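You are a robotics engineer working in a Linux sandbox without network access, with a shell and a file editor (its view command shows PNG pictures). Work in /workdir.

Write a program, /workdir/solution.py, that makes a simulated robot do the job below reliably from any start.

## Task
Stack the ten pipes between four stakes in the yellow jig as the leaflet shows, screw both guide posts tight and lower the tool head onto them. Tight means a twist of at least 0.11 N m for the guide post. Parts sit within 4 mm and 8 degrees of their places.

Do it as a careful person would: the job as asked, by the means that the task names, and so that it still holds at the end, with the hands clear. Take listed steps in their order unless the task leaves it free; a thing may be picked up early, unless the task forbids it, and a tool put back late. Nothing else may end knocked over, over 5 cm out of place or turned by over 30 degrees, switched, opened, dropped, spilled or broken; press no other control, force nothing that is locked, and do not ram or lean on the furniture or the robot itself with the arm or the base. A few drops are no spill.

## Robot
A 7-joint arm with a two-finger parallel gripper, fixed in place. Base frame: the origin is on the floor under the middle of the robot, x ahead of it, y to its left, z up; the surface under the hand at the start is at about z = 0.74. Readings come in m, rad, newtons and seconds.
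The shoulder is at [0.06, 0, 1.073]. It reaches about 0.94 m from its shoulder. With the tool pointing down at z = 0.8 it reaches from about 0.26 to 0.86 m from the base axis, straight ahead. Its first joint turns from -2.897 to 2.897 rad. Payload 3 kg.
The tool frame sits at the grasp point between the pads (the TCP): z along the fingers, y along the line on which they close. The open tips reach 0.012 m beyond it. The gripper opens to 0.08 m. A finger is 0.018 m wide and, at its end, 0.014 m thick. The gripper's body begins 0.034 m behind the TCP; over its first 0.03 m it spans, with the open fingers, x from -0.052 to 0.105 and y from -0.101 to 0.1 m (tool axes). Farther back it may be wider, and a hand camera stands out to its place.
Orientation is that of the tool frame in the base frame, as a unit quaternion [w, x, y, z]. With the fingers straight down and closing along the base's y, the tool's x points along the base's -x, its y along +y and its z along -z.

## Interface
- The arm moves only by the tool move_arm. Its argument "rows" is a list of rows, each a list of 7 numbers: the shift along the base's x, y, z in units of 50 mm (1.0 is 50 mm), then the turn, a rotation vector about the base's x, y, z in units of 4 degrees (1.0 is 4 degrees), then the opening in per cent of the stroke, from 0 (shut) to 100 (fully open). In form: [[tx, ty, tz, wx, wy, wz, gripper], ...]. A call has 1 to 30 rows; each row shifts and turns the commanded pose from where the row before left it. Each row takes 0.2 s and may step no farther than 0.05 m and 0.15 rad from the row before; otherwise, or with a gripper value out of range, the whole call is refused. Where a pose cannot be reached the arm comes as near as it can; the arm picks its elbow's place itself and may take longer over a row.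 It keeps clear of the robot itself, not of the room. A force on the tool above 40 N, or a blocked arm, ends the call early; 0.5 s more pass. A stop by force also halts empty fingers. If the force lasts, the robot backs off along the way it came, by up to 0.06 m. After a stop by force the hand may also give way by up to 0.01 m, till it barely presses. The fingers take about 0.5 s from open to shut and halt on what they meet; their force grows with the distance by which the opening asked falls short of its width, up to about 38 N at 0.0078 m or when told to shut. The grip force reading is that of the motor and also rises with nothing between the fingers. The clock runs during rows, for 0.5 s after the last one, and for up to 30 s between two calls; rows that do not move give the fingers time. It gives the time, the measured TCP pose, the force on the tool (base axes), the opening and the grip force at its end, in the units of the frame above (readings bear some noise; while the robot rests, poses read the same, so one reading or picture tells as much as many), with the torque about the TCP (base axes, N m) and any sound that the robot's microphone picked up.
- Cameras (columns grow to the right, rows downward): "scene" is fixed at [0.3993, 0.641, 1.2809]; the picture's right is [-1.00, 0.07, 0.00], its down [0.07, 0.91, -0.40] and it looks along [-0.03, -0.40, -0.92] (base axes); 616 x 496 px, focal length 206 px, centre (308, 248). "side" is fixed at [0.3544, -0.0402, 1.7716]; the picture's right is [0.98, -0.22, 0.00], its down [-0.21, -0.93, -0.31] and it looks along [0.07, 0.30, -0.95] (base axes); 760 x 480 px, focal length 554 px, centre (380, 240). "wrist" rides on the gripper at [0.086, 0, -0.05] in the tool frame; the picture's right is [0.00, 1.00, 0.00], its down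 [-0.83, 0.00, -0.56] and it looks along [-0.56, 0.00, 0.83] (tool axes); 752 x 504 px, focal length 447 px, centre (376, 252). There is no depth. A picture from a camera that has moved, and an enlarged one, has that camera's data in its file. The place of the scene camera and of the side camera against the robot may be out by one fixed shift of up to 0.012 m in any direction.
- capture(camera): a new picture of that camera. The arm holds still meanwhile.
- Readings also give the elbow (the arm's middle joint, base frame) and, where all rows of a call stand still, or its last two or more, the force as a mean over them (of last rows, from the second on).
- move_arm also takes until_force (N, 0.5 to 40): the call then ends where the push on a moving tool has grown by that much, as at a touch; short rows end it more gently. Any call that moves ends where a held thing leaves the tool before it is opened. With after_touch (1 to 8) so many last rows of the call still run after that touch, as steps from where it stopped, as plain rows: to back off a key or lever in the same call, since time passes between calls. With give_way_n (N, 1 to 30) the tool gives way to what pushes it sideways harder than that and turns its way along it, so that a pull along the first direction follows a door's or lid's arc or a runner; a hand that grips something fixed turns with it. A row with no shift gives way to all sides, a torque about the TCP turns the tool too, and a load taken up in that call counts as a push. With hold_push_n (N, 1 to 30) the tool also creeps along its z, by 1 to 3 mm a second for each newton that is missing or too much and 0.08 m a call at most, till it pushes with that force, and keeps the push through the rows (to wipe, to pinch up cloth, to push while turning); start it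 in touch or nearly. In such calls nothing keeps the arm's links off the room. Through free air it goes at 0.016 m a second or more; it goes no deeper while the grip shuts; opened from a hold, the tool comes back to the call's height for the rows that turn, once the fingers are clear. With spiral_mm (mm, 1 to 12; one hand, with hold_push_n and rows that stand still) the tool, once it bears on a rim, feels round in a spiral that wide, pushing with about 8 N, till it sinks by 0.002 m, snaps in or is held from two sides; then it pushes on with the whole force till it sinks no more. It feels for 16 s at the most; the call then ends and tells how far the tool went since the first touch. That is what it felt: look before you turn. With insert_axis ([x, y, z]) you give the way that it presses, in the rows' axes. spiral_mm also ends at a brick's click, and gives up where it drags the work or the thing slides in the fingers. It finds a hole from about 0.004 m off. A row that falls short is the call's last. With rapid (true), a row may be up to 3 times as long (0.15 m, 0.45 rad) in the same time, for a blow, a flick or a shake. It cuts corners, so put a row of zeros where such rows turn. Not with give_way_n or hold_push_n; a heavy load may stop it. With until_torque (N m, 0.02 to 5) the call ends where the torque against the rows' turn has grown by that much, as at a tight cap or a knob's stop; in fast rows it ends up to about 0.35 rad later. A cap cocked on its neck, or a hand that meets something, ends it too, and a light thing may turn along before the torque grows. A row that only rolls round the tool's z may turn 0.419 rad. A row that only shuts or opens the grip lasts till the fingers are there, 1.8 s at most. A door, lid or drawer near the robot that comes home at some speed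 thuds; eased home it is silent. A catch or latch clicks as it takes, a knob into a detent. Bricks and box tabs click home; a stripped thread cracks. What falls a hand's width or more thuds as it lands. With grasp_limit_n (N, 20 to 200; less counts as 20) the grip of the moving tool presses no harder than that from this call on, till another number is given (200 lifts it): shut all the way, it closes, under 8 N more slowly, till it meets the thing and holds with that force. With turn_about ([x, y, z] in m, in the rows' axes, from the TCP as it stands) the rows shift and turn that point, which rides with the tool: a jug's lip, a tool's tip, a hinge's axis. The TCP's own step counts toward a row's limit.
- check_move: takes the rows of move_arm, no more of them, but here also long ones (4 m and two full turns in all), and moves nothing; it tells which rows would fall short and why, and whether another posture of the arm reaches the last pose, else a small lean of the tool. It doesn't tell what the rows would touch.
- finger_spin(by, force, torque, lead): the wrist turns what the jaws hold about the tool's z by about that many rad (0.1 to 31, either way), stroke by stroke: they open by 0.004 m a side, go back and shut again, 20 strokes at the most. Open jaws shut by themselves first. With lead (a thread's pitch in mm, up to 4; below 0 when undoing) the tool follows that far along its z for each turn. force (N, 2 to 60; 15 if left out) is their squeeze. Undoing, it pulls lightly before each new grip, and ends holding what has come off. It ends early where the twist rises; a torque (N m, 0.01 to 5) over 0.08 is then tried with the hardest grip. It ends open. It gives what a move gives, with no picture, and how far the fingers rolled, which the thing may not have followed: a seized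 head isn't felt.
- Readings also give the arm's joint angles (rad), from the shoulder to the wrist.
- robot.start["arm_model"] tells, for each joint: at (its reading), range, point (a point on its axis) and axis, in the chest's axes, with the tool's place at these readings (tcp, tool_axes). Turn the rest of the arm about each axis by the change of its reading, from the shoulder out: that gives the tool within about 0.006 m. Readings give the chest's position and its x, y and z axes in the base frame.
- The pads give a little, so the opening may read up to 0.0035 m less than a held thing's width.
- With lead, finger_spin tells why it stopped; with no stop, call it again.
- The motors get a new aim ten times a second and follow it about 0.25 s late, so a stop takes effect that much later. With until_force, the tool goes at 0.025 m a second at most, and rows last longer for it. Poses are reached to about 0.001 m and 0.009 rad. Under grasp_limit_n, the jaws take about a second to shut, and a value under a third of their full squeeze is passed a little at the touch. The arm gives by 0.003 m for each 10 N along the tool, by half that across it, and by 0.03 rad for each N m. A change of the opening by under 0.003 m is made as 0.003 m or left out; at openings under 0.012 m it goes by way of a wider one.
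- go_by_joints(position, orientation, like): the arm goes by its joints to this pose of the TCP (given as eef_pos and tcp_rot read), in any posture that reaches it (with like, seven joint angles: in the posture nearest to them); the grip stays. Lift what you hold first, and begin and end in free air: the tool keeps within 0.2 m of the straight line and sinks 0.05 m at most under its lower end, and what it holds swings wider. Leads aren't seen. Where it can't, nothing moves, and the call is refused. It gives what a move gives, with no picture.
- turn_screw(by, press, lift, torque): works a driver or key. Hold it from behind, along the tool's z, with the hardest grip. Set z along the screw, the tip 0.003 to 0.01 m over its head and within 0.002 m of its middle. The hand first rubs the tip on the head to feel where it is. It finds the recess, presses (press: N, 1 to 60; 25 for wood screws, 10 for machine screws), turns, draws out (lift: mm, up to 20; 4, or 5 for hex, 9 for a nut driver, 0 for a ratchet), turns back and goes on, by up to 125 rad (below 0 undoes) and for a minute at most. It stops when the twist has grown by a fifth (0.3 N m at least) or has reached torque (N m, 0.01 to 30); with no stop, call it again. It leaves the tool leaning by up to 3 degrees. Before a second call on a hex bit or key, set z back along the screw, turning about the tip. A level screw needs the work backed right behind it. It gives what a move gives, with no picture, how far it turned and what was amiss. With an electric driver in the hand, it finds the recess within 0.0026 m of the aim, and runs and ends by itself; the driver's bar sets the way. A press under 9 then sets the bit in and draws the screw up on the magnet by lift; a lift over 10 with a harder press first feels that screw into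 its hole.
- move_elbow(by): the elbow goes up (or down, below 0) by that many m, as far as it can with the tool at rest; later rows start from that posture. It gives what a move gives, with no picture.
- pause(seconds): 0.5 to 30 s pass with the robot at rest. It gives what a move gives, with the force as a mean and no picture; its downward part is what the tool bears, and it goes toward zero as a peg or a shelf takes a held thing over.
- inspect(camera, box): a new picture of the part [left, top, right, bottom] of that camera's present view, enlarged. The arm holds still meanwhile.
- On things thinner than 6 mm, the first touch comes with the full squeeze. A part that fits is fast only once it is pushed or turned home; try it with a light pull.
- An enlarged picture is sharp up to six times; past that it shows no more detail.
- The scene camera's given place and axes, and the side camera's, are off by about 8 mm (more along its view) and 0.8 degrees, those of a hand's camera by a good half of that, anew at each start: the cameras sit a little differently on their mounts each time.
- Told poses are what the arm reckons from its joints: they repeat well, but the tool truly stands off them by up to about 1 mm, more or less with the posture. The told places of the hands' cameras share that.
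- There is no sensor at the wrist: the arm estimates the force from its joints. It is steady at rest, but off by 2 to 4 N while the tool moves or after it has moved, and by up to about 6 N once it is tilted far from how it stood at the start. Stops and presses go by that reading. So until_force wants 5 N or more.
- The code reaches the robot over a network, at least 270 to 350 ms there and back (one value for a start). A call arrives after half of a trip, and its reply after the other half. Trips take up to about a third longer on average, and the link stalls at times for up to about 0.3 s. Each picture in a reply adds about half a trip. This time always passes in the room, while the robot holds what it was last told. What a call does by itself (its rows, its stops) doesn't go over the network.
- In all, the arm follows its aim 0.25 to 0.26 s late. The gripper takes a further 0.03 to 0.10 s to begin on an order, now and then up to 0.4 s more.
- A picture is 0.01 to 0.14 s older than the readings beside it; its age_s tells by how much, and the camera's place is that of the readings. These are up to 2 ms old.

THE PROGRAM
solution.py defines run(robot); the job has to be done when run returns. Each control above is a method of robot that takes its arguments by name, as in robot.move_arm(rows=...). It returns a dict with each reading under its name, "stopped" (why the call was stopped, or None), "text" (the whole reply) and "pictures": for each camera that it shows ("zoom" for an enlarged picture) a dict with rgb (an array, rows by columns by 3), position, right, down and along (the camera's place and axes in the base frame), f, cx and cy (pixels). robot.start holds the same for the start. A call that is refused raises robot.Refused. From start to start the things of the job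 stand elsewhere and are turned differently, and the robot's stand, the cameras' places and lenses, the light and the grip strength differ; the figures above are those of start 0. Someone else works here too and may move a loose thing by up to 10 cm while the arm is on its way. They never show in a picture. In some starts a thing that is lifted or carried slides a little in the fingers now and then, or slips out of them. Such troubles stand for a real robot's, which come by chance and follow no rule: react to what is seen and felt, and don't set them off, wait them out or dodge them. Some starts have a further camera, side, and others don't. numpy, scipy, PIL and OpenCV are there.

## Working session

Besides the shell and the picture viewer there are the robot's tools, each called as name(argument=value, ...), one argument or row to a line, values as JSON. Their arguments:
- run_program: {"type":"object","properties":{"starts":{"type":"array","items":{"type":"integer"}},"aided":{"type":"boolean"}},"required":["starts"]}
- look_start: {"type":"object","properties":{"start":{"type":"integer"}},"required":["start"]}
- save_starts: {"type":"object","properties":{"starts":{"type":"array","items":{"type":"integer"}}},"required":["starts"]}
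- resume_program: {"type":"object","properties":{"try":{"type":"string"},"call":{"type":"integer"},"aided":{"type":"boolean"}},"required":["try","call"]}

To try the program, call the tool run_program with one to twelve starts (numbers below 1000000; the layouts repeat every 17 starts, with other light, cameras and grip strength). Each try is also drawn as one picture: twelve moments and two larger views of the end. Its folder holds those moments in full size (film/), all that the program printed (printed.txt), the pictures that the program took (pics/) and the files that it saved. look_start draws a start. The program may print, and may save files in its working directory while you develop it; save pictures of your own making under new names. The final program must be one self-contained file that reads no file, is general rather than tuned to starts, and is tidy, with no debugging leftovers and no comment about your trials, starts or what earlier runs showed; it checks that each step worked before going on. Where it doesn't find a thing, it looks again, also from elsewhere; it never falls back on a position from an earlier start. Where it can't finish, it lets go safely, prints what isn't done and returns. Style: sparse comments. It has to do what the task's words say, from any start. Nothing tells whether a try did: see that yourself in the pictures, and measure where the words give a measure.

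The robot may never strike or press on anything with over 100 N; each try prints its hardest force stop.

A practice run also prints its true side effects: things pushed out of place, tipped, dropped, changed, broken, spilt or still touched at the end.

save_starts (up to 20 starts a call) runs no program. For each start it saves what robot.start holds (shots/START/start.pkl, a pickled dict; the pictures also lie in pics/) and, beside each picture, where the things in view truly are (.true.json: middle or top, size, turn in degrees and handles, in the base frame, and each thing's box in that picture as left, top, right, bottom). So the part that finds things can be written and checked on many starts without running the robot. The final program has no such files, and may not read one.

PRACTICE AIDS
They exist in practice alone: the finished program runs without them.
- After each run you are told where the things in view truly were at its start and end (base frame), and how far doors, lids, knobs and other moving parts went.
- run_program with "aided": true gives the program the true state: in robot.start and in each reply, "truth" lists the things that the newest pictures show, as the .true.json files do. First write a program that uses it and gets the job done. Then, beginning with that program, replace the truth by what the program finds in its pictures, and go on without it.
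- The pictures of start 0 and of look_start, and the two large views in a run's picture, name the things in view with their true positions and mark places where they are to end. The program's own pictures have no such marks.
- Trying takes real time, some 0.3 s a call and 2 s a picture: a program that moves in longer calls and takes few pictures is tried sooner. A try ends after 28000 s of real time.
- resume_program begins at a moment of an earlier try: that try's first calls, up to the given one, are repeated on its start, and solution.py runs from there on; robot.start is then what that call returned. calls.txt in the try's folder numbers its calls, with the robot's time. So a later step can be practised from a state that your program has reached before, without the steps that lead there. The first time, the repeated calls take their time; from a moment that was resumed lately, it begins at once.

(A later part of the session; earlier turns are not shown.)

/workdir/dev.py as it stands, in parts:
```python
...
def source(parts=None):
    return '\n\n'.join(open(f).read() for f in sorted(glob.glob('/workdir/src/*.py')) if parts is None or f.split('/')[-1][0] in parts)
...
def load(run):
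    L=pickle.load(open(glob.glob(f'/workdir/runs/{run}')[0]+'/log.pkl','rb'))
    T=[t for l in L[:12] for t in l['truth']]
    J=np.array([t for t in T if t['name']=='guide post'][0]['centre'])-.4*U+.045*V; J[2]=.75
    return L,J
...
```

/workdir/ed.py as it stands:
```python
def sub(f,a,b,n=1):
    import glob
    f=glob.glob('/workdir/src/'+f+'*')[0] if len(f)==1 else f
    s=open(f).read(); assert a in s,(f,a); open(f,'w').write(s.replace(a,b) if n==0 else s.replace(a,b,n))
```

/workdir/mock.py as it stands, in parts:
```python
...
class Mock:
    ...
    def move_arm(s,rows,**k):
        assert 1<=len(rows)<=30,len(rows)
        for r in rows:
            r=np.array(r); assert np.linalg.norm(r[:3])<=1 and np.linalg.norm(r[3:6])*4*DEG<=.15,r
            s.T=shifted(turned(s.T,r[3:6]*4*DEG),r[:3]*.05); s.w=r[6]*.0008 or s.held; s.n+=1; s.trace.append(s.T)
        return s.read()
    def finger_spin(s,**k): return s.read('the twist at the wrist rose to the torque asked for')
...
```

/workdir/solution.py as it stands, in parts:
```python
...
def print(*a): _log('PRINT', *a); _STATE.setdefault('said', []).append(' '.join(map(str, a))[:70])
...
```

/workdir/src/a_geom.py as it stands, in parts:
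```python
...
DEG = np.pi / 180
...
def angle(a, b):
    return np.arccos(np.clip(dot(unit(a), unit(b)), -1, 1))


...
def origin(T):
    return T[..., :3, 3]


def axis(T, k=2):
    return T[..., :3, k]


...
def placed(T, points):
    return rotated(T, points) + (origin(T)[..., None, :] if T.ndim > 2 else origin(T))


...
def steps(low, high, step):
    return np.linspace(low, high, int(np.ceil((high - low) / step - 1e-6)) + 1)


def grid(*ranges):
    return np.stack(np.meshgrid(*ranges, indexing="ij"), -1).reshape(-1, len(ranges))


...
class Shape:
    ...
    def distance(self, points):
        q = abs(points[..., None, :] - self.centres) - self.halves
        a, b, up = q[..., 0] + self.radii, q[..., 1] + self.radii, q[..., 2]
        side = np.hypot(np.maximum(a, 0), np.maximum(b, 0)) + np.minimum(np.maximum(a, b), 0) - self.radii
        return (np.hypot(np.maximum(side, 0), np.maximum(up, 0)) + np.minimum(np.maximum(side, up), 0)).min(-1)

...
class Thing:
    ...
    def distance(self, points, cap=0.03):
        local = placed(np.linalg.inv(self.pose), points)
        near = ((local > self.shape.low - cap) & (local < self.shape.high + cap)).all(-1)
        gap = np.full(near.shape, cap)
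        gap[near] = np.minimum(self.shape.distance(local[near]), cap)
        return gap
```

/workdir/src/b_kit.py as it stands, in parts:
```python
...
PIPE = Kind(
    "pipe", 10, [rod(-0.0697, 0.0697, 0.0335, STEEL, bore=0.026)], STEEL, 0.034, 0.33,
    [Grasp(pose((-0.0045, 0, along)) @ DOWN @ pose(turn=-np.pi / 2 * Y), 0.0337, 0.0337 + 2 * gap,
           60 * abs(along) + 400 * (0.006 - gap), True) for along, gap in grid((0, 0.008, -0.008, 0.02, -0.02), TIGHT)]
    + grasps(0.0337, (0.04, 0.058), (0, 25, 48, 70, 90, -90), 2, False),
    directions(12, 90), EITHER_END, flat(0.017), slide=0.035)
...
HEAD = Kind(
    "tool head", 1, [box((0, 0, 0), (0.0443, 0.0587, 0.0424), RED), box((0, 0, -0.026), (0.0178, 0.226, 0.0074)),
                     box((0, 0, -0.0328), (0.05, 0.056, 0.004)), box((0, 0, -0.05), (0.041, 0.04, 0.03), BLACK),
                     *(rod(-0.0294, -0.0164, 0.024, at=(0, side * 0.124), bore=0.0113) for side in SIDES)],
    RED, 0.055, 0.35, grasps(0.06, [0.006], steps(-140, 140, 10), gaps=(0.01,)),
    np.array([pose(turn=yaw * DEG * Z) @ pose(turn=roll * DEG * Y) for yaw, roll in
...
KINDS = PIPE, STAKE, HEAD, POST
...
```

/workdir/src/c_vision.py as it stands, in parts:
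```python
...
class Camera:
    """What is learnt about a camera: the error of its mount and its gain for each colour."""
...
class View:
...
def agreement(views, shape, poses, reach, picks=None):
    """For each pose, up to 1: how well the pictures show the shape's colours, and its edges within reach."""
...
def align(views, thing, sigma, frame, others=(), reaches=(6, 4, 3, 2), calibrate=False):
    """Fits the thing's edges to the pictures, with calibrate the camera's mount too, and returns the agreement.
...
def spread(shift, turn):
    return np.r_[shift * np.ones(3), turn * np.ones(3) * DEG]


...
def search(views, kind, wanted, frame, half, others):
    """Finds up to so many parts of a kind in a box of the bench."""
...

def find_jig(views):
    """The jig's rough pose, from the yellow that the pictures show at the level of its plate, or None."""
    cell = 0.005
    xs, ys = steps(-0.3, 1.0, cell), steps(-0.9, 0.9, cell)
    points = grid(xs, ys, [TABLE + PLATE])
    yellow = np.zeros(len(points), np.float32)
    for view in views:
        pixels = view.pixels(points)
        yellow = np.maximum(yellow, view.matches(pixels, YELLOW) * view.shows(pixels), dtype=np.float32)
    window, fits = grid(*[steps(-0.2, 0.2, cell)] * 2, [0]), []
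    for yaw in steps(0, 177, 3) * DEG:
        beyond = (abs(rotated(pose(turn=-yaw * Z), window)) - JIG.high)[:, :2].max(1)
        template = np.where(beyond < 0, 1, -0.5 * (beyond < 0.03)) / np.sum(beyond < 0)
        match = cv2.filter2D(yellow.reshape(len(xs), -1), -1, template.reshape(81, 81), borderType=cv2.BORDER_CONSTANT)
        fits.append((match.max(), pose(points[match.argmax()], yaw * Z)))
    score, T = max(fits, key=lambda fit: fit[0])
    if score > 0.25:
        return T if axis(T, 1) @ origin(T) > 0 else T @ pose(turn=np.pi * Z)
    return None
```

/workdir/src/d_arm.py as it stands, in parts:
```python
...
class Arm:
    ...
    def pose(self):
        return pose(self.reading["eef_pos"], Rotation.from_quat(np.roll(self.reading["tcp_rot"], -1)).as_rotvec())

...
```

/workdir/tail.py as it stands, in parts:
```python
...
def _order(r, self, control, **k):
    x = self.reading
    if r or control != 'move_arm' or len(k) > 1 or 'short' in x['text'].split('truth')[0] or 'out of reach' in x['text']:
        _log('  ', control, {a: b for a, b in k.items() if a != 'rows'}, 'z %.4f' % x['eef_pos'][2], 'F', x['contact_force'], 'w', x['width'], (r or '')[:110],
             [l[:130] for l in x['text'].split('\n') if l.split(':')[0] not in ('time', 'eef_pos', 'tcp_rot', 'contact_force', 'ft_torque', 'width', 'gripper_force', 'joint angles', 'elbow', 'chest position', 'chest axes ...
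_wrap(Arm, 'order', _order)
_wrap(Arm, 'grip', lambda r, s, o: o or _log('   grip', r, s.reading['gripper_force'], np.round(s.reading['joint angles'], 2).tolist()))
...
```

```bash
cd /workdir && grep -n -i -A400 "PLAN guide" runs/010_start303/log.txt | cut -c1-230 | sed -e 's/\["joints allow[^"]*"//' | head -120; grep -n PRINT runs/010_start303/log.txt
```

```text
153: 547.5 PLAN guide post 1 0 t 0.0 [400. -43. 181.] tilt 0 yaw 39 span 0.657 -> [-124.    0.  194.] tilt 0 yaw 40 span 0.542 g [ 0.   0.  39.5]
154- 554.0    align guide post 1 pic 57 0.42 moved [-0.7  1.2 -0. ] turn 0.1 err [ 0.4 -0.8 -1.5]
155- 559.3    move_arm {'until_force': 7.5} z 0.9205 F [-0.4, 1.8, -0.2] w 0.0282  ]
156- 559.3    feel short 0.6
157- 560.6    grip 0.0158 21.7 [0.06, 0.77, 0.07, 1.31, -0.06, 1.06, -0.65]
158- 572.4    align guide post 1 pic 58 0.14 moved [ 0.2 -0.2 -0.2] turn 0.3 err [-7.1  8.1 26.8]
159- 572.4    align jig/other 1 pic 58 0.40 moved [-0.6 -0.9  0. ] turn 0.0 
160- 575.6    move_arm {'until_force': 7.5} z 0.9460 F [0.2, 1.5, -3.3] w 0.0098 stopped in row 1: the force on the tool changed by as much as was asked; the commanded pose now lies on the ro ["joints allow a turn about the tool's
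161- 575.6    feel short 16.6
162- 593.2    move_arm {'hold_push_n': 9, 'spiral_mm': 4, 'insert_axis': [0, 0, -1]} z 0.9447 F [-2.3, 3.0, 5.2] w 0.0098  ['mean force: [-0.13, 2.39, 4.79]', "joints allow a turn about the tool's z of: [2.793, -3.491]", 'the tool
163- 595.5    align guide post 1 pic 59 0.14 moved [ 1.3 -0.5 -0.4] turn 1.5 err [-6.3  7.4 25.6]
164- 595.5    align jig/other 1 pic 59 0.37 moved [-0.4 -0.6 -0. ] turn 0.0 
165- 598.4 PRINT Looking again: the arm fell short.
166- 615.3    move_arm {'until_force': 15} z 0.9899 F [-0.6, 0.6, -0.8] w 0.0178  ]
167- 630.8    align guide post 3 pic 62 0.49 moved [ 0.3  0.5 -0.5] turn 0.2 err [ 20.2 178.   92.1]
168- 630.8 search guide post 1 of 1 views 3 pic 62 t 0.7 [0.35] [ 375. -161.   15.] [-0.19, -0.97, -0.18]
169: 630.8 PLAN guide post 1 0 t 0.0 none
170: 630.8 PLAN guide post 1 0 t 0.0 [400.  47. 181.] tilt 12 yaw 12 span 0.687 -> [-124.    0.  194.] tilt 12 yaw 40 span 0.508 g [ 0.   0.  39.5]
171- 639.6    align guide post 1 pic 63 0.48 moved [-0.8  1.2  0.1] turn 0.1 err [ 19.3 179.2  92.3]
172- 644.8    move_arm {'until_force': 7.5} z 0.9205 F [-1.1, 2.0, 1.1] w 0.0277  ]
173- 644.8    feel short 0.8
174- 646.1    grip 0.0158 21.9 [0.1, 0.94, 0.11, 1.08, -0.05, 0.92, -0.21]
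175- 656.6    align guide post 1 pic 64 0.39 moved [-0.5 -0.2  0.4] turn 0.2 err [-506.   133.7  129.7]
176- 656.6    align jig/other 1 pic 64 0.00 moved [-0.9 -1.  -0. ] turn 0.0 
177- 660.2    move_arm {'until_force': 7.5} z 0.9334 F [0.8, 2.8, -1.7] w 0.0158 stopped in row 1: the force on the tool changed by as much as was asked; the commanded pose now lies on the ro ["joints allow a turn about the tool's
178- 660.2    feel short 4.5
179- 665.2    align guide post 1 pic 65 0.44 moved [-0.9 -0.4  1.8] turn 0.1 err [-505.5  133.7  105.4]
180- 665.2 TIGHTEN
181- 667.7    align guide post 1 pic 66 0.36 moved [ 0.2 -0.  -0.1] turn 0.0 err [-505.3  133.7  105.3]
182- 673.0    move_arm {'until_force': 7.5} z 0.9345 F [-0.4, 1.3, 2.2] w 0.0278  ]
183- 673.0    feel short 0.8
184- 733.3    finger_spin {'by': 30, 'force': 30, 'torque': 0.16, 'lead': 1.5} z 0.9298 F [-0.2, 2.1, 0.1] w 0.0258  ['mean force: [-0.27, 2.22, 0.02]', 'fingers rolled: 18.151', 'strokes: 7']
185- 754.5    finger_spin {'by': 30, 'force': 30, 'torque': 0.16, 'lead': 1.5} z 0.9296 F [-0.1, 1.1, -1.3] w 0.0256 the twist at the wrist rose to the torque asked for ['mean force: [-0.22, 1.12, -1.24]', 'fingers rolled: 0.803',
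186- 823.7    finger_spin {'by': 30, 'force': 30, 'torque': 0.22399999999999998, 'lead': 1.5} z 0.9293 F [0.3, 1.1, -0.6] w 0.0258  ['mean force: [0.29, 1.15, -0.58]', 'fingers rolled: 18.85', 'strokes: 8']
187- 883.4    finger_spin {'by': 30, 'force': 30, 'torque': 0.22399999999999998, 'lead': 1.5} z 0.9290 F [-0.3, 0.6, 1.4] w 0.0256  ['mean force: [-0.24, 0.71, 1.29]', 'fingers rolled: 10.908', 'strokes: 6']
188- 942.8    finger_spin {'by': 30, 'force': 30, 'torque': 0.22399999999999998, 'lead': 1.5} z 0.9295 F [-0.5, 0.9, 1.2] w 0.0258  ['mean force: [-0.36, 1.08, 1.07]', 'fingers rolled: 14.835', 'strokes: 7']
189-1006.1    finger_spin {'by': 30, 'force': 30, 'torque': 0.22399999999999998, 'lead': 1.5} z 0.9294 F [0.4, 1.5, 0.5] w 0.0258  ['mean force: [0.48, 1.41, 0.55]', 'fingers rolled: 12.025', 'strokes: 7']
190-1006.1 PRINT Looking again: a guide post doesn't come tight.
191-1010.4    move_arm {'until_force': 15} z 0.9801 F [-1.8, 1.6, -0.1] w 0.0338  ]
192-1024.6    align pipe 3 pic 69 0.45 moved [ 0.9 -0.9 -2.5] turn 0.2 err [ 1.2 -1.6 -1.6]
193-1024.6    align stake 3 pic 69 0.44 moved [ 0.8 -0.6 -0.3] turn 0.3 err [ 1.  -0.8 -0.9]
194-1024.6    align stake 3 pic 69 0.46 moved [ 0.6 -0.1 -1.4] turn 0.4 err [ 1.3 -0.7 -0.9]
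195-1024.6    align stake 2 pic 69 0.29 moved [ 0.  -0.7 -1. ] turn 0.2 err [ 1.3 -2.1  0.1]
196-1024.6    align guide post 3 pic 69 0.40 moved [ 0.7 -0.3 -3.9] turn 0.1 err [-504.6  133.5  101.4]
197-1024.6    align stake 2 pic 69 0.33 moved [-0.1 -0.6 -0.8] turn 0.2 err [ 0.1 -2.   0.1]
198-1024.6 TIGHTEN
199-1029.7    align guide post 1 pic 70 0.32 moved [ 1.1 -1.5 -0.1] turn 0.0 err [-504.1  132.3  105.2]
200-1034.9    move_arm {'until_force': 7.5} z 0.9341 F [0.4, 0.7, 1.0] w 0.0278  ]
201-1034.9    feel short 0.4
202-1046.2    finger_spin {'by': 30, 'force': 30, 'torque': 0.16, 'lead': 1.5} z 0.9342 F [0.0, 1.2, -0.1] w 0.0258 the twist at the wrist rose to the torque asked for ['mean force: [0.01, 1.2, -0.15]', 'fingers rolled: 0.035', 's
203-1094.4    finger_spin {'by': 30, 'force': 30, 'torque': 0.22399999999999998, 'lead': 1.5} z 0.9350 F [-0.2, 1.0, 0.4] w 0.0258 the twist at the wrist rose to the torque asked for ['mean force: [-0.14, 1.04, 0.34]', 'fingers ro
204-1099.7    align guide post 1 pic 71 0.42 moved [-0.5 -0.1 -3. ] turn 0.1 err [-505.1  134.1  100.6]
205:1099.7 PLAN guide post 1 0 t 0.0 none
206:1099.7 PLAN guide post 1 0 t 0.0 none
207:1099.7 PLAN guide post 1 14 t 1.3 [ 386. -103.   30.] tilt 10 yaw 30 span 0.579 -> [-500.  -55.   16.] tilt 0 yaw -38 span 0.637 g [  4.   0. -60.]
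208-1112.0    align guide post 1 pic 72 0.40 moved [ 1.2  0.5 -0. ] turn 0.6 err [ 0.2 -1.5  0.6]
209-1117.5    move_arm {'until_force': 7.5} z 0.7700 F [-0.6, 0.6, 2.0] w 0.0286  ]
210-1117.5    feel short 0.5
211-1118.7    grip 0.0157 22.1 [0.06, 0.81, -0.0, 1.74, 0.22, 0.45, -0.71]
212-1135.2    align guide post 1 pic 73 0.32 moved [-0.6 -0.6 -1.3] turn 0.9 err [-0.4 -1.2  0.3]
213-1138.9    move_arm {'until_force': 7.5} z 0.7549 F [0.0, 1.7, -1.8] w 0.0157 stopped in row 1: the force on the tool changed by as much as was asked; the commanded pose now lies on the ro ["joints allow a turn about the tool's
214-1138.9    feel short 3.5
215-1160.3    align guide post 3 pic 76 0.53 moved [ 0.7 -0.4 -1.5] turn 1.0 err [ 1.4 -1.3 -1. ]
216:1160.3 PLAN guide post 1 0 t 0.1 [-499. -115.   17.] tilt 34 yaw 139 span 0.536 -> [129.  -5. 155.] tilt 55 yaw 63 span 0.512 g [-7.  0.  0.]
217-1170.9    align guide post 1 pic 77 0.62 moved [-0.4  0.5 -0. ] turn 0.1 err [ 0.9 -0.8 -1. ]
218-1176.1    move_arm {'until_force': 7.5} z 0.7576 F [0.7, 0.1, 2.2] w 0.0355  ]
219-1176.1    feel short 1.2
220-1177.4    grip 0.0235 21.8 [1.31, 0.8, 0.19, 1.8, -1.52, 0.48, -1.13]
221-1190.0    align guide post 1 pic 78 0.45 moved [-0.2 -0.2  0. ] turn 0.1 err [-0.6  0.7  0.6]
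222-1190.0    align jig/other 1 pic 78 0.00 moved [0. 0. 0.] turn 0.0 
223-1193.5    move_arm {'until_force': 7.5} z 0.8961 F [1.4, -0.2, -2.4] w 0.0234 stopped in row 1: the force on the tool changed by as much as was asked; the commanded pose now lies on the ro ["joints allow a turn about the tool'
224-1193.5    feel short 6.7
225-1198.7    align guide post 1 pic 79 0.52 moved [0.4 0.2 1.8] turn 0.1 err [ 1.1 -1.8 -0.6]
226-1198.7 TIGHTEN
227-1203.6    align guide post 1 pic 80 0.40 moved [-1.   0.7  0. ] turn 0.0 err [ 0.2 -1.  -0.6]
228-1208.9    move_arm {'until_force': 7.5} z 0.9341 F [-0.3, 0.8, 0.2] w 0.0285  ]
229-1208.9    feel short 0.5
230-1268.6    finger_spin {'by': 30, 'force': 30, 'torque': 0.16, 'lead': 1.5} z 0.9308 F [0.1, 0.3, -0.1] w 0.0256  ['mean force: [0.02, 0.29, -0.1]', 'fingers rolled: 18.151', 'strokes: 7']
231-1290.3    finger_spin {'by': 30, 'force': 30, 'torque': 0.16, 'lead': 1.5} z 0.9311 F [-1.3, 2.5, 0.7] w 0.0256 the twist at the wrist rose to the torque asked for ['mean force: [-1.35, 2.37, 0.64]', 'fingers rolled: 0.803', '
232-1350.4    finger_spin {'by': 30, 'force': 30, 'torque': 0.22399999999999998, 'lead': 1.5} z 0.9312 F [0.5, 1.5, 0.5] w 0.0258  ['mean force: [0.33, 1.68, 0.8]', 'fingers rolled: 15.882', 'strokes: 7']
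233-1375.0    finger_spin {'by': 30, 'force': 30, 'torque': 0.22399999999999998, 'lead': 1.5} z 0.9315 F [0.1, 1.6, 0.1] w 0.0258 the twist at the wrist rose to the torque asked for ['mean force: [-0.04, 1.55, 0.12]', 'fingers rol
234-1380.2    align guide post 1 pic 81 0.31 moved [-0.2  1.2 -2.6] turn 0.1 err [ 0.6 -0.8 -1.1]
235-1380.2 PLAN tool head 1 0 t 0.0 [  22. -147.   70.] tilt 0 yaw 5 span 0.400 -> [ -0.   0. 228.] tilt 0 yaw 6 span 0.547 g [0. 0. 6.]
236-1388.1    align tool head 1 pic 82 0.50 moved [ 0.3  0.2 -0. ] turn 0.2 err [ 0.4  0.2 -1.3]
237-1393.3    move_arm {'until_force': 7.5} z 0.8095 F [-0.7, 0.4, 0.5] w 0.08  ]
238-1393.3    feel short 0.5
239-1395.1    grip 0.06 22.1 [0.47, 0.33, 0.12, 2.44, -0.09, 0.37, -0.02]
240-1400.3    align tool head 1 pic 83 0.44 moved [ 0.  -0.1 -0.5] turn 0.2 err [ 0.1  0.3 -2.4]
241-1404.8    move_arm {'until_force': 7.5} z 0.9661 F [-0.8, 1.4, -3.8] w 0.06 stopped in row 3: the force on the tool changed by as much as was asked; the commanded pose now lies on the ro ["joints allow a turn about the tool's 
242-1404.8    feel short 3.0
243-1409.7    align tool head 1 pic 84 0.49 moved [-0.4  0.4 -1.7] turn 0.1 err [ 0.2  0.1 -2. ]
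244-1409.7 PRINT Done: stakes and pipes are stacked, both guide posts are tight and the tool head is on them.
245-1409.7 FRAME [0.5481, 0.3913, 0.7401]
34: 158.8 PRINT Looking again: stopped in row 4: the held thing left the tool; the commanded pose is now the measured one.
165: 598.4 PRINT Looking again: the arm fell short.
190:1006.1 PRINT Looking again: a guide post doesn't come tight.
244:1409.7 PRINT Done: stakes and pipes are stacked, both guide posts are tight and the tool head is on them.
```

```bash
cd /workdir && ls runs/010_start301/pics | head; ls runs/010_start301/film; cat runs/010_start301/printed.txt | head -20; ls v; sed -n 1,12p runs/010_start301/calls.txt | cut -c1-200
```

```text
000_scene.json
000_scene.png
000_side.json
000_side.png
000_wrist.json
000_wrist.png
003_wrist.json
003_wrist.png
006_wrist.json
006_wrist.png
00_0s.png
01_22s.png
02_60s.png
03_89s.png
04_115s.png
05_162s.png
06_241s.png
07_296s.png
08_371s.png
09_464s.png
10_696s.png
11_820s.png
['Done: stakes and pipes are stacked, both guide posts are tight and the']
a.png
b.png
c.png
1 5.4 s move_arm
2 5.6 s capture
3 11.6 s move_arm
4 11.9 s capture
5 16.8 s move_arm
6 17.1 s capture
7 22.1 s move_arm
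8 22.3 s capture
9 28.7 s move_arm
10 29.0 s capture
11 34.4 s move_arm
12 34.7 s capture
```

```bash
cd /workdir && python - <<'E'
from ed import sub
sub('/workdir/tail.py', "[l[:130] for l in x['text'].split('\\n') if l.split(':')[0] not in ('time',", "[l[:150] for l in x['text'].split('\\n') if not l.startswith(('joints allow', 'stopped', 'mean force')) and l.split(':')[0] not in ('time',")
sub('/workdir/tail.py', "(r or '')[:110],", "(r or '').replace('the force on the tool changed by as much as was asked', 'TOUCH').split(';')[0][:110],")
sub('/workdir/tail.py', "'F', x['contact_force'], 'w'", "'F', x['contact_force'], 'Tz', x['ft_torque'][2], 'w'")
E
sed -n 1,70p runs/010_start303/log.txt | cut -c1-200 | sed -e 's/\["joints allow.*//' | grep -v "feel short 0\|until_force': 7.5} z [0-9.]* F [^w]* w [0-9.]*  $"; grep -h "grip " runs/010_start302/log.txt | head -2; grep -h "spiral" runs/010*/log.txt | cut -c1-500; cat dev.py
```

```text
  26.9    align jig/other 4 pic 4 0.63 moved [-1.9 -3.6  0. ] turn 0.1 
  26.9    align jig/other 4 pic 4 0.63 moved [-0. -0.  0.] turn 0.3 
  26.9 CAL True [  2.1  -2.1  -0.8   2.1 -12.4   8.7] [244.  246.9 265.2] [0.5481, 0.3913, 0.7401]
  62.2 search pipe 10 of 10 views 10 pic 10 t 13.4 [0.5, 0.48, 0.44, 0.44, 0.39, 0.42, 0.36, 0.45, 0.47, 0.49, -0.01, -0.0, 0.06, 0.0, -0.0, 0.13, 0.08, 0.16, 0.06, 0.1, 0.0, 0.1, -0.0, 0.17, -0.02, -
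  62.2 search stake 4 of 4 views 10 pic 10 t 2.0 [0.5, 0.55, 0.51, 0.39]
  62.2 search tool head 1 of 1 views 10 pic 10 t 0.8 [0.48] [  22. -147.   64.] [0.0, 0.0, 1.0]
  62.2 search guide post 2 of 2 views 10 pic 10 t 1.8 [0.4, 0.38] [400.  47. 142.] [-0.0, 0.0, 1.0] [400. -43. 141.] [-0.0, 0.01, 1.0]
  62.2 PLAN stake 1 0 t 0.0 [-400.  -84.   66.] tilt 0 yaw 43 span 0.549 -> [83. 45. 72.] tilt 0 yaw 43 span 0.598 g [ 0.   0.  23.5]
  92.4    align stake 1 pic 11 0.47 moved [-0.1 -0.7  0. ] turn 0.0 err [ 0.1 -0.6 -0.3]
  98.9    grip 0.0115 22.5 [0.82, 0.74, 0.55, 1.85, -0.57, 0.71, -0.41]
 106.8    align stake 1 pic 12 0.40 moved [-0.4 -1.  -0.3] turn 1.0 err [ 0.3 -0.4 -0.3]
 106.8    align jig/other 1 pic 12 0.52 moved [-0.9  0.7 -0. ] turn 0.0 
 111.0    move_arm {'until_force': 7.5} z 0.8120 F [-0.8, 1.1, 0.3] w 0.0115 stopped in row 2: the force on the tool changed by as much as was asked; the commanded pose now lies on the ro ["joints all
 111.0    feel short 4.1
 115.9    align stake 1 pic 13 0.42 moved [-0.6 -0.2  1. ] turn 0.0 err [ 1.3 -1.4  1.1]
 115.9 PLAN stake 1 0 t 0.0 [-400.  -29.   66.] tilt 0 yaw 46 span 0.597 -> [-83.  45.  73.] tilt 0 yaw 44 span 0.582 g [ 0.   0.  23.5]
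 122.6    align stake 1 pic 14 0.48 moved [-0.6 -0.5  0. ] turn 0.0 err [-0.2 -0.7 -0.8]
 129.2    grip 0.0115 22.1 [0.84, 0.85, 0.52, 1.64, -0.55, 0.8, -0.48]
 135.6    align stake 1 pic 15 0.43 moved [-0.2 -1.  -0.3] turn 0.9 err [-0.2  0.2 -1.6]
 135.6    align jig/other 1 pic 15 0.48 moved [-0.8 -0.5 -0. ] turn 0.0 
 139.9    move_arm {'until_force': 7.5} z 0.8117 F [-1.4, 1.1, 1.8] w 0.0115 stopped in row 2: the force on the tool changed by as much as was asked; the commanded pose now lies on the ro ["joints all
 139.9    feel short 3.8
 144.8    align stake 1 pic 16 0.44 moved [-0.6 -0.5  0.4] turn 0.0 err [ 0.7 -0.6  0.5]
 144.8 PLAN stake 1 0 t 0.0 [-400.   26.   66.] tilt 0 yaw 48 span 0.645 -> [ 83. -45.  72.] tilt 0 yaw 45 span 0.511 g [ 0.   0.  23.5]
 150.4    align stake 1 pic 17 0.50 moved [-1.1 -0.6  0.1] turn 0.0 err [-0.2 -0.9 -0.8]
 157.0    grip 0.0115 21.9 [0.88, 0.99, 0.51, 1.36, -0.54, 0.93, -0.56]
 158.8    move_arm {} z 0.8380 F [-0.2, 0.5, -1.5] w 0.0 stopped in row 4: the held thing left the tool; the commanded pose is now the measured one 
 158.8 PRINT Looking again: stopped in row 4: the held thing left the tool; the commanded pose is now the measured one.
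 163.2    move_arm {'until_force': 15} z 0.8880 F [0.3, 1.9, -0.2] w 0.008  
 178.9    align pipe 2 pic 20 0.57 moved [-0.1 -0.6 -0.4] turn 0.1 err [ 1.4 -1.2 -0.5]
 178.9    align pipe 2 pic 20 0.55 moved [-0.9 -0.6 -0.5] turn 0.5 err [ 1.  -1.6  0.4]
 178.9    align pipe 3 pic 20 0.51 moved [-0.1 -0.7 -1.5] turn 1.2 err [ 0.7 -1.5  0.4]
 178.9    align pipe 2 pic 20 0.48 moved [ 0.1 -1.6  0.5] turn 1.0 err [-0.  -1.5  0.9]
 178.9    align pipe 2 pic 20 0.45 moved [-0.5 -0.7 -1. ] turn 0.4 err [-0.2 -1.  -1.4]
 178.9    align stake 3 pic 20 0.55 moved [-0.  -0.3 -0.2] turn 0.1 err [ 1.4 -0.9 -1. ]
 178.9 search stake 1 of 1 views 3 pic 20 t 0.6 [0.46] [-400.   25.   42.] [-0.0, -0.0, 1.0]
 178.9 PLAN stake 1 0 t 0.0 [-400.   25.   66.] tilt 0 yaw 48 span 0.644 -> [ 83. -45.  72.] tilt 0 yaw 45 span 0.511 g [ 0.   0.  23.5]
 191.4    align stake 1 pic 21 0.51 moved [-0.8 -0.1  0.1] turn 0.0 err [ 0.1  0.  -0.7]
 197.8    grip 0.0115 21.9 [0.86, 0.99, 0.54, 1.37, -0.57, 0.93, -0.56]
 205.8    align stake 1 pic 22 0.39 moved [-0.5 -1.1 -0.4] turn 1.1 err [ 0.8  0.1 -0.8]
 205.8    align jig/other 1 pic 22 0.54 moved [-0.   0.6  0. ] turn 0.0 
 210.1    move_arm {'until_force': 7.5} z 0.8121 F [-1.4, -0.5, 1.8] w 0.0115 stopped in row 2: the force on the tool changed by as much as was asked; the commanded pose now lies on the ro ["joints al
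 210.1    feel short 3.8
 215.0    align stake 1 pic 23 0.44 moved [-0.3  0.   0.8] turn 0.0 err [ 0.2 -1.4  0.9]
 215.0 PLAN stake 1 0 t 0.0 [-400.   80.   65.] tilt 6 yaw 50 span 0.680 -> [-83. -45.  72.] tilt 6 yaw 44 span 0.478 g [ 0.   0.  23.5]
 222.3    align stake 1 pic 24 0.54 moved [-1.7  0.2  0.1] turn 0.0 err [-0.3 -0.7 -0.9]
 229.0    grip 0.0115 21.8 [0.88, 1.14, 0.54, 1.1, -0.49, 0.95, -0.7]
 235.6    align stake 1 pic 25 0.46 moved [-0.1 -0.5 -0.2] turn 0.5 err [-0.7 -0.1 -2.1]
 235.6    align jig/other 1 pic 25 0.55 moved [-0.4 -0.2  0. ] turn 0.0 
 239.8    move_arm {'until_force': 7.5} z 0.8118 F [-0.4, 1.1, 1.2] w 0.0115 stopped in row 2: the force on the tool changed by as much as was asked; the commanded pose now lies on the ro ["joints all
 239.8    feel short 4.0
 244.7    align stake 1 pic 26 0.40 moved [-0.5 -0.6 -0.6] turn 0.0 err [ 0.2 -0.2 -0.6]
 244.7 PLAN pipe 1 0 t 0.0 [-259. -131.   34.] tilt 7 yaw 68 span 0.430 -> [58.  0. 54.] tilt 0 yaw 11 span 0.551 g [-4.5  0.   0. ]
 250.3    align pipe 1 pic 27 0.48 moved [0.  0.7 0. ] turn 0.2 err [-0.2 -0.3 -1.4]
 257.0    grip 0.0333 22.2 [0.61, 0.57, 0.44, 2.27, -0.88, 0.33, -0.54]
 265.0    align pipe 1 pic 28 0.44 moved [ 0.2 -1.5 -0. ] turn 0.2 err [ 0.4 -0.  -1.9]
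 268.4    move_arm {'until_force': 7.5} z 0.7936 F [-0.4, -0.3, -2.0] w 0.0333 stopped in row 1: the force on the tool changed by as much as was asked; the commanded pose now lies on the ro ["joints a
 268.4    feel short 4.0
  88.5    grip 0.0114 29.8 [1.41, 0.78, 0.06, 1.61, -0.06, 0.75, -0.87]
 118.6    grip 0.0114 30.2 [1.4, 0.92, 0.01, 1.35, -0.01, 0.87, -0.68]
 161.9    move_arm {'hold_push_n': 9, 'spiral_mm': 4, 'insert_axis': [0, 0, -1]} z 0.8127 F [-5.3, 0.6, 8.3] w 0.0112  ['mean force: [-1.19, 0.48, 6.97]', "joints allow a turn about the tool's z of: [3.142, -3.316]", 'the tool went since the first touch: [-0.0003, -0.0017, -0.0007]']
 146.9    move_arm {'hold_push_n': 9, 'spiral_mm': 4, 'insert_axis': [0, 0, -1]} z 0.8113 F [-14.7, 6.1, 5.9] w 0.0114  ['mean force: [-1.95, -0.29, 6.16]', "joints allow a turn about the tool's z of: [3.491, -3.142]", 'the tool went since the first touch: [0.0018, -0.0015, -0.0012]']
 593.2    move_arm {'hold_push_n': 9, 'spiral_mm': 4, 'insert_axis': [0, 0, -1]} z 0.9447 F [-2.3, 3.0, 5.2] w 0.0098  ['mean force: [-0.13, 2.39, 4.79]', "joints allow a turn about the tool's z of: [2.793, -3.491]", 'the tool went since the first touch: [0.0041, 0.0018, -0.0012]']
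import pickle,glob,sys,time,numpy as np,cv2
np.set_printoptions(precision=4,suppress=True,linewidth=170)
def source(parts=None):
    return '\n\n'.join(open(f).read() for f in sorted(glob.glob('/workdir/src/*.py')) if parts is None or f.split('/')[-1][0] in parts)
U=np.array([1,-1,0])/2**.5; V=np.array([1,1,0])/2**.5
def load(run):
    L=pickle.load(open(glob.glob(f'/workdir/runs/{run}')[0]+'/log.pkl','rb'))
    T=[t for l in L[:12] for t in l['truth']]
    J=np.array([t for t in T if t['name']=='guide post'][0]['centre'])-.4*U+.045*V; J[2]=.75
    return L,J
def draw(view,things,k=2,crop=None,hid=None):
    im=cv2.resize(np.ascontiguousarray(view.rgb[...,::-1]),None,fx=k,fy=k,interpolation=cv2.INTER_CUBIC)
    for t in things:
        P,_,w,_,_=t.shape.outline(t.pose,view.pose[:3,3]); P=P[w>0]
        if hid and len(P): P=P[~hid(P,view.pose[:3,3],things)]
        for p in view.pixels(P):
            if abs(p).max()<3000: cv2.circle(im,tuple(np.round(((p+.5)*k-.5)*16).astype(int).tolist()),14,(0,255,0),-1,cv2.LINE_AA,4)
    if crop: im=im[int(crop[1]*k):int(crop[3]*k),int(crop[0]*k):int(crop[2]*k)]
    return im
def sheet(ims,cols,out='/workdir/v/a.png',scale=1):
    h=max(i.shape[0] for i in ims);w=max(i.shape[1] for i in ims)
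    ims=[np.pad(i,((0,h-i.shape[0]),(0,w-i.shape[1]),(0,0))) for i in ims]
    ims+=[ims[0]*0]*(-len(ims)%cols)
    S=np.vstack([np.hstack(ims[i:i+cols]) for i in range(0,len(ims),cols)])
    cv2.imwrite(out,cv2.resize(S,None,fx=scale,fy=scale,interpolation=cv2.INTER_AREA) if scale!=1 else S)
```

```bash
cd /workdir && grep -n -B3 -A2 finger_spin runs/010_start303/calls.txt | head -20; cat > exp_tq.py <<'E'
import numpy as np
def run(robot):
    def show(tag, r):
        print(tag, 't %.0f z %.4f' % (r['time'], r['eef_pos'][2]), 'w', r['width'], 'g', r['gripper_force'], 'T', r['ft_torque'], 'j7 %.3f' % r['joint angles'][6], r['stopped'], [l for l in r['text'].split('\n') if 'rolled' in l or 'strokes' in l or 'sound' in l or 'heard' in l])
    show('start', robot.start)
    r = robot.finger_spin(by=30, force=30, torque=0.05, lead=1.5); show('spin.05', r)
    r = robot.finger_spin(by=30, force=30, torque=0.05, lead=1.5); show('spin.05', r)
    r = robot.move_arm(rows=[[0]*6+[0]]); show('shut', r)
    for k in range(7):
        r = robot.move_arm(rows=[[0,0,0,0,0,-0.5,0]]); show('cw2', r)
    for k in range(3):
        r = robot.move_arm(rows=[[0,0,0,0,0,-2,0]]); show('cw8', r)
    for k in range(9):
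        r = robot.move_arm(rows=[[0,0,0,0,0,0.5,0]]); show('ccw2', r)
E
cp exp_tq.py solution.py
```

```text
315-315 668.1 s capture
316-316 669.4 s move_arm
317-317 673.0 s move_arm
318:318 733.3 s finger_spin
319:319 754.5 s finger_spin
320:320 823.7 s finger_spin
321:321 883.4 s finger_spin
322:322 942.8 s finger_spin
323:323 1006.1 s finger_spin
324-324 1007.3 s move_arm
325-325 1010.4 s move_arm
--
333-333 1030.1 s capture
334-334 1031.4 s move_arm
335-335 1034.9 s move_arm
336:336 1046.2 s finger_spin
337:337 1094.4 s finger_spin
338-338 1096.0 s move_arm
339-339 1098.2 s move_arm
--
```

resume_program(
  try="runs/010_start303",
  call=317,
  aided=true,
)

```text
start 303: the program ran to its end; ended at 826 s after 22 calls; force stops 0; side effects: guide post is still touched; picture: runs/011_start303/film.png
truly, at the start (base frame, m): short pipe middle [0.274, 0.485, 0.771], turned 45.0 degrees; short pipe middle [0.645, 0.114, 0.771], turned 45.0 degrees; short pipe middle [0.318, 0.532, 0.771], turned 45.0 degrees; short pipe middle [0.686, 0.163, 0.771], turned 45.0 degrees; short pipe middle [0.36, 0.581, 0.771], turned 45.0 degrees; short pipe middle [0.732, 0.208, 0.771], turned 45.0 degrees; short pipe middle [0.407, 0.624, 0.771], turned 45.0 degrees; short pipe middle [0.775, 0.256, 0.771], turned 45.0 degrees; short pipe middle [0.45, 0.671, 0.771], turned 45.0 degrees; short pipe middle [0.827, 0.294, 0.771], turned 45.0 degrees; blue stake middle [0.207, 0.617, 0.783], turned -45.0 degrees; blue stake middle [0.246, 0.656, 0.783], turned -45.0 degrees; blue stake middle [0.285, 0.695, 0.783], turned -45.0 degrees; blue stake middle [0.324, 0.734, 0.783], turned -45.0 degrees; red tool head middle [0.459, 0.273, 0.783], turned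 -51.0 degrees; guide post middle [0.799, 0.078, 0.854], turned -45.0 degrees
truly, at the end (base frame, m): short pipe middle [0.588, 0.35, 0.79], turned -45.0 degrees; short pipe middle [0.561, 0.378, 0.79], turned -45.0 degrees; short pipe middle [0.534, 0.406, 0.79], turned -45.0 degrees; short pipe middle [0.507, 0.434, 0.79], turned -45.0 degrees; short pipe middle [0.576, 0.366, 0.818], turned -45.0 degrees; short pipe middle [0.548, 0.393, 0.818], turned -45.0 degrees; short pipe middle [0.521, 0.421, 0.818], turned -45.0 degrees; short pipe middle [0.561, 0.378, 0.845], turned -45.0 degrees; short pipe middle [0.534, 0.406, 0.845], turned -45.0 degrees; short pipe middle [0.548, 0.392, 0.872], turned -45.0 degrees; blue stake middle [0.638, 0.366, 0.789], turned -91.0 degrees; blue stake middle [0.521, 0.483, 0.789], turned -75.0 degrees; blue stake middle [0.575, 0.302, 0.789], turned -97.0 degrees; blue stake middle [0.457, 0.419, 0.789], turned -76.0 degrees; red tool head middle [0.459, 0.273, 0.783], turned -51.0 degrees; guide post middle [0.723, 0.028, 0.76], turned -63.0 degrees
start t 673 z 0.9346 w 0.0278 g 0.0 T [-0.16, 0.04, -0.11] j7 -0.543 None []
spin.05 t 743 z 0.9332 w 0.0258 g 0.0 T [-0.21, 0.14, -0.03] j7 -0.639 None ['fingers rolled: 6.231', 'strokes: 11']
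spin.05 t 804 z 0.9322 w 0.0258 g 0.1 T [-0.05, 0.18, -0.07] j7 0.871 None ['fingers rolled: 5.76', 'strokes: 11']
shut t 805 z 0.9322 w 0.0157 g 22.0 T [-0.06, 0.18, -0.09] j7 0.871 None []
cw2 t 806 z 0.9322 w 0.0157 g 22.1 T [-0.1, 0.07, 0.04] j7 0.901 None []
cw2 t 807 z 0.9322 w 0.0157 g 21.7 T [-0.02, 0.14, 0.05] j7 0.930 None []
cw2 t 808 z 0.9322 w 0.0157 g 21.6 T [0.11, 0.17, -0.06] j7 0.970 None []
cw2 t 810 z 0.9322 w 0.0157 g 22.0 T [-0.07, 0.23, -0.05] j7 0.998 None []
cw2 t 811 z 0.9322 w 0.0157 g 21.5 T [-0.1, 0.36, 0.01] j7 1.037 None []
cw2 t 812 z 0.9322 w 0.0157 g 21.9 T [-0.21, 0.2, 0.04] j7 1.070 None []
cw2 t 813 z 0.9322 w 0.0157 g 22.0 T [-0.2, 0.36, -0.14] j7 1.101 None []
cw8 t 814 z 0.9321 w 0.0157 g 22.4 T [-0.07, 0.06, 0.05] j7 1.236 None []
cw8 t 815 z 0.9321 w 0.0157 g 21.7 T [-0.14, 0.15, -0.06] j7 1.363 None []
cw8 t 816 z 0.9321 w 0.0157 g 21.7 T [-0.12, 0.01, -0.1] j7 1.503 None []
ccw2 t 817 z 0.9321 w 0.0157 g 22.4 T [-0.18, 0.06, -0.04] j7 1.463 None []
ccw2 t 818 z 0.9321 w 0.0157 g 22.1 T [-0.19, 0.12, -0.17] j7 1.435 None []
ccw2 t 820 z 0.9321 w 0.0157 g 22.2 T [-0.2, 0.13, 0.06] j7 1.400 None []
ccw2 t 821 z 0.9321 w 0.0157 g 21.7 T [-0.36, 0.29, 0.02] j7 1.368 None []
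ccw2 t 822 z 0.9321 w 0.0157 g 22.0 T [-0.24, 0.25, 0.12] j7 1.335 None []
ccw2 t 823 z 0.9321 w 0.0157 g 21.9 T [-0.03, 0.28, 0.04] j7 1.300 None []
ccw2 t 824 z 0.9321 w 0.0157 g 22.0 T [-0.08, 0.05, -0.04] j7 1.267 None []
ccw2 t 825 z 0.9321 w 0.0157 g 22.3 T [-0.1, 0.19, -0.07] j7 1.236 None []
ccw2 t 826 z 0.9322 w 0.0157 g 22.2 T [0.01, 0.28, 0.08] j7 1.203 None []
```

```bash
cd /workdir && ls runs; for d in runs/00[4-8]*; do echo -n "$d: "; grep -o -m3 "grip[a-z_ ]*[:=] *[0-9.]*" $d/printed.txt | tr '\n' ' '; echo; done | head -30; python - <<'E'
import pickle,glob
for d in sorted(glob.glob('/workdir/runs/00[5-8]*/log.pkl'))[:1]:
    L=pickle.load(open(d,'rb')); print(d, [k for k in L[0]])
E
head -c 1500 runs/006_start101/printed.txt 2>/dev/null; cat runs/011_start303/printed.txt | head -3
```

```text
002_start0
003_start0
004_start0
005_start12
006_start12
007_start101
007_start103
007_start104
007_start107
007_start108
007_start112
007_start113
007_start117
008_start201
008_start202
008_start203
008_start204
008_start205
008_start206
008_start207
008_start208
008_start209
008_start210
008_start211
008_start212
009_start0
010_start301
010_start302
010_start303
011_start303
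runs/004_start0: gripper_force: 38.0 gripper_force: 38.0 gripper_force: 37.7 
runs/005_start12: 
runs/006_start12: gripper_force: 0.1 
runs/007_start101: 
runs/007_start103: 
runs/007_start104: 
runs/007_start107: 
runs/007_start108: 
runs/007_start112: 
runs/007_start113: 
runs/007_start117: 
runs/008_start201: 
runs/008_start202: 
runs/008_start203: 
runs/008_start204: 
runs/008_start205: 
runs/008_start206: 
runs/008_start207: 
runs/008_start208: 
runs/008_start209: 
runs/008_start210: 
runs/008_start211: 
runs/008_start212: 
/workdir/runs/005_start12/log.pkl ['tag', 'pic', 'pos', 'rot', 'width', 'truth']
start t 673 z 0.9346 w 0.0278 g 0.0 T [-0.16, 0.04, -0.11] j7 -0.543 None []
spin.05 t 743 z 0.9332 w 0.0258 g 0.0 T [-0.21, 0.14, -0.03] j7 -0.639 None ['fingers rolled: 6.231', 'strokes: 11']
spin.05 t 804 z 0.9322 w 0.0258 g 0.1 T [-0.05, 0.18, -0.07] j7 0.871 None ['fingers rolled: 5.76', 'strokes: 11']
```

```bash
cd /workdir && python - <<'E'
from ed import sub
sub('c','''def find_jig(views):''','''def find_in_hand(view, part, tool, width, slid):
    """Fits a held part to the picture; if it may have slid along the pads or swivelled, searches for it too."""
    def fit(T, shift):
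        seen = Thing(part.shape, T)
        sigma = spread(np.array([max(shift, 0.002 * (part.kind is PIPE)), 0.0007, shift]), np.array([0.2, 1.5, 0.2]))
        return align([view], seen, sigma, tool), seen.pose

    def pinched(poses):
        pads = placed(tool, grid((-0.008, 0, 0.008), (width / 2, -width / 2), steps(-0.008, 0.011, 0.004)))
        return abs(part.shape.distance(placed(np.linalg.inv(poses), pads)).min(-1) + 0.0004) < 0.0022

    fits = [fit(part.pose, 0.001)] if pinched(part.pose) else []
    if slid or not fits or fits[0][0] < 0.7 * part.kind.sure:
        x, z, turn = grid(steps(-0.03, 0.03, 0.003), steps(-0.012, 0.036, 0.003), steps(-60, 60, 4) * DEG).T
        poses = tool @ pose(np.c_[x, 0 * x, z], np.outer(turn, Y)) @ np.linalg.inv(tool) @ part.pose
        poses = poses[pinched(poses)]
        for k in np.argsort(-agreement([view], part.shape, poses, 0.002))[:8] if len(poses) else ():
            score, T = fit(poses[k], 0.002)
            fits.append((score - 0.03, T))
    score, part.pose = max(fits, key=lambda f: f[0], default=(0.0, part.pose))
    return score


def find_jig(views):''')
E
cat > t_inhand.py <<'E'
import dev,sys,re,time,pickle,glob,cv2,numpy as np
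exec(dev.source('abc'))
np.set_printoptions(precision=1,suppress=True)
K={k.name:k for k in KINDS}
def view_of(p):
    c=Camera(); c.mount,c.light=p['mount'],p['light']
    return View({**p['pic'],'rgb':cv2.imdecode(p['pic']['rgb'],1)},c,380)
def held(run):
    P=pickle.load(open(run+'/pics.pkl','rb')); w=None; out=[]; first=False
    for l in open(run+'/log.txt'):
        m=re.search(r' grip (0\.\d+)',l)
        if m: w=float(m[1]); first=True
        m=re.search(r'align (stake|pipe|guide post|tool head) 1 pic (\d+) ([-.\d]+)',l)
        if m and first:
            first=False; p=P[int(m[2])]; out.append((K[m[1]],p,w,p['fits'][0],int(m[2])))
    return out
if __name__=='__main__':
  rng=np.random.default_rng(0)
  for run in sys.argv[1:]:
    for kind,p,w,(n,old,new),i in held(run):
        v=view_of(p); tool=p['tool']; res=[]
        if run.endswith('303') and i==58: w=.0098
        for d,t in ((0,0),(.005,0),(.012,0),(0,15),(.02,25)):
            T=tool@pose((0,0,0),t*DEG*Y)@np.linalg.inv(tool)@new
            T=T@pose(Z*d*(1 if kind is not HEAD else .5))
            part=Thing(kind.shape,T,kind); t0=time.process_time(); s=find_in_hand(v,part,tool,w,True)
            res.append('%.2f %4.1f %4.1f'%(s,np.linalg.norm(origin(part.pose)-origin(new))*1e3,angle(axis(part.pose),axis(new))/DEG))
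        print(i,kind.name[:5],' | '.join(res),'%.1fs'%(time.process_time()-t0))
E
(python t_inhand.py runs/010_start303 > /tmp/a.txt & python t_inhand.py runs/010_start301 > /tmp/b.txt; wait; cat /tmp/a.txt /tmp/b.txt)
```

```text
12 stake 0.59 28.2  7.6 | 0.60 27.2  3.6 | 0.24 11.9  0.3 | 0.59 28.3  8.3 | 0.22 20.7 24.8 0.1s
15 stake 0.59 28.2  7.6 | 0.59 28.8  8.0 | 0.22 11.9  0.1 | 0.59 25.1  4.9 | 0.21 20.5 24.9 0.1s
21 stake 0.00  0.0  0.0 | 0.00  5.0  0.0 | 0.00 12.0  0.0 | 0.00 27.0 15.0 | 0.00 44.9 25.0 0.1s
22 stake 0.63 28.2  7.7 | 0.62 26.2  7.4 | 0.20 11.9  0.4 | 0.63 25.1  4.9 | 0.21 20.5 24.9 0.1s
25 stake 0.64 25.0  3.9 | 0.64 26.1  4.1 | 0.24 11.8  0.5 | 0.64 25.2  4.7 | 0.15 20.6 24.9 0.1s
28 pipe 0.42  0.2  0.3 | 0.20  4.3  1.5 | 0.26 11.9  0.4 | 0.14  1.7 15.8 | 0.13 18.5 25.2 0.0s
31 pipe 0.39  0.1  0.1 | 0.30  3.2  0.8 | 0.24 11.9  0.2 | 0.17  2.3 14.8 | 0.11 18.0 25.0 0.0s
34 pipe 0.43  0.0  0.0 | 0.27  3.7  0.4 | 0.27 12.0  0.4 | 0.23  2.2 15.0 | 0.11 18.4 25.3 0.0s
37 pipe 0.32  0.1  0.0 | 0.09  6.1  0.3 | 0.19 12.1  0.3 | 0.22  2.1 14.8 | 0.09 18.7 25.0 0.0s
40 pipe 0.37  0.5  0.3 | 0.21  6.2  1.1 | 0.19 11.6  0.7 | 0.17  2.4 15.1 | 0.08 17.6 25.1 0.0s
43 pipe 0.35  0.1  0.1 | 0.23  4.2  1.2 | 0.24 12.0  1.1 | 0.28  2.0 15.0 | 0.14 17.6 25.2 0.0s
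46 pipe 0.37  0.1  0.1 | 0.26  4.0  0.3 | 0.28 11.3  1.0 | 0.19  2.3 15.5 | 0.13 18.4 25.0 0.0s
49 pipe 0.37  0.2  0.1 | 0.21  4.9  0.5 | 0.20 11.7  0.8 | 0.16  2.3 15.8 | 0.08 18.6 25.1 0.0s
52 pipe 0.32  0.3  0.1 | 0.10  4.6  0.1 | 0.20 12.8  0.5 | 0.27  2.0 15.0 | 0.10 18.5 25.6 0.0s
55 pipe 0.30  1.1  0.7 | 0.16  6.9  0.2 | 0.21  9.8  0.3 | 0.24  3.6 16.5 | 0.18 18.1 25.2 0.0s
58 guide 0.34 32.9  8.2 | 0.30 30.3 16.1 | 0.33 25.5  5.7 | 0.34 29.3  3.2 | 0.25 18.9  7.9 0.2s
64 guide 0.43  8.5  3.7 | 0.44 13.0  3.2 | 0.43  7.8  3.8 | 0.43 14.6  3.6 | 0.41 10.3  3.9 0.2s
73 guide 0.50  4.8  4.2 | 0.51  5.3  4.2 | 0.52  5.0  4.0 | 0.51  5.4  5.2 | 0.54  5.9  3.0 0.2s
78 guide 0.44  0.0  0.1 | 0.45  5.0  0.1 | 0.45 12.0  0.0 | 0.33  1.9 15.0 | 0.61 10.9  3.0 0.2s
83 tool  0.44  0.2  0.1 | 0.43  1.3  0.4 | 0.24  6.5  0.4 | 0.34  1.4 15.0 | 0.20 10.3 25.1 0.2s
12 tool  0.41  0.1  0.1 | 0.40  1.3  0.8 | 0.30  6.5  0.3 | 0.34  1.1 15.0 | 0.18 10.0 24.8 0.2s
17 stake 0.56 25.0  4.1 | 0.57 28.8  8.0 | 0.28 11.9  0.3 | 0.56 25.1  4.8 | 0.25 20.3 25.4 0.1s
20 stake 0.46 22.3  3.5 | 0.47 23.0  3.8 | 0.19 11.9  0.2 | 0.48 25.1  4.9 | 0.16 20.8 24.7 0.1s
23 stake 0.59 25.2  4.1 | 0.61 29.3  7.9 | 0.23 11.6  0.8 | 0.60 25.3  4.8 | 0.24 20.3 25.1 0.1s
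26 stake 0.46 27.3 11.8 | 0.47 29.0  7.9 | 0.19 11.9  0.1 | 0.47 27.9  8.8 | 0.07 20.4 25.0 0.1s
29 pipe 0.39  0.1  0.0 | 0.16  5.0  0.2 | 0.22 12.6  0.7 | 0.12  2.6 16.0 | 0.10 19.0 25.2 0.0s
32 pipe 0.40  0.2  0.1 | 0.19  4.8  0.2 | 0.26 12.6  0.1 | 0.18  2.7 15.2 | 0.13 18.6 25.0 0.0s
35 pipe 0.42  0.1  0.0 | 0.22  4.8  0.5 | 0.26 12.3  0.4 | 0.17  2.4 15.0 | 0.08 17.9 25.2 0.0s
38 pipe 0.30  0.1  0.1 | 0.12  4.4  1.7 | 0.18 11.3  0.8 | 0.19  0.8 14.1 | 0.11 18.0 24.9 0.0s
41 pipe 0.38  0.1  0.0 | 0.14  6.1  0.4 | 0.20 11.7  0.2 | 0.14  2.4 15.3 | 0.12 18.4 24.9 0.0s
44 pipe 0.37  0.1  0.1 | 0.22  5.3  0.5 | 0.28 12.0  0.1 | 0.28  2.4 14.6 | 0.13 17.8 25.2 0.0s
47 pipe 0.39  0.1  0.1 | 0.22  4.8  0.3 | 0.26 12.0  0.6 | 0.15  2.3 16.0 | 0.11 17.7 24.7 0.0s
50 pipe 0.39  0.2  0.1 | 0.20  3.7  0.0 | 0.23 11.9  1.1 | 0.24  2.4 15.0 | 0.11 18.5 25.3 0.0s
53 pipe 0.39  0.1  0.0 | 0.18  5.0  0.2 | 0.27 11.5  1.0 | 0.19  2.1 14.9 | 0.10 17.9 24.9 0.0s
56 pipe 0.24  0.0  0.1 | 0.15  6.5  0.4 | 0.20 11.3  0.7 | 0.18  2.4 14.9 | 0.15 17.1 25.1 0.0s
59 guide 0.42 11.4  6.9 | 0.43 12.9  7.2 | 0.42 11.6  6.9 | 0.39 13.3  3.0 | 0.40  9.6  2.1 0.2s
64 guide 0.49  8.7  3.8 | 0.51 11.8  3.5 | 0.50  9.1  8.3 | 0.49 10.8  7.1 | 0.51 11.7  9.2 0.2s
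69 tool  0.41  0.2  0.0 | 0.41  1.2  0.6 | 0.23  6.6  0.4 | 0.28  1.2 15.1 | 0.17 10.1 25.1 0.2s
```

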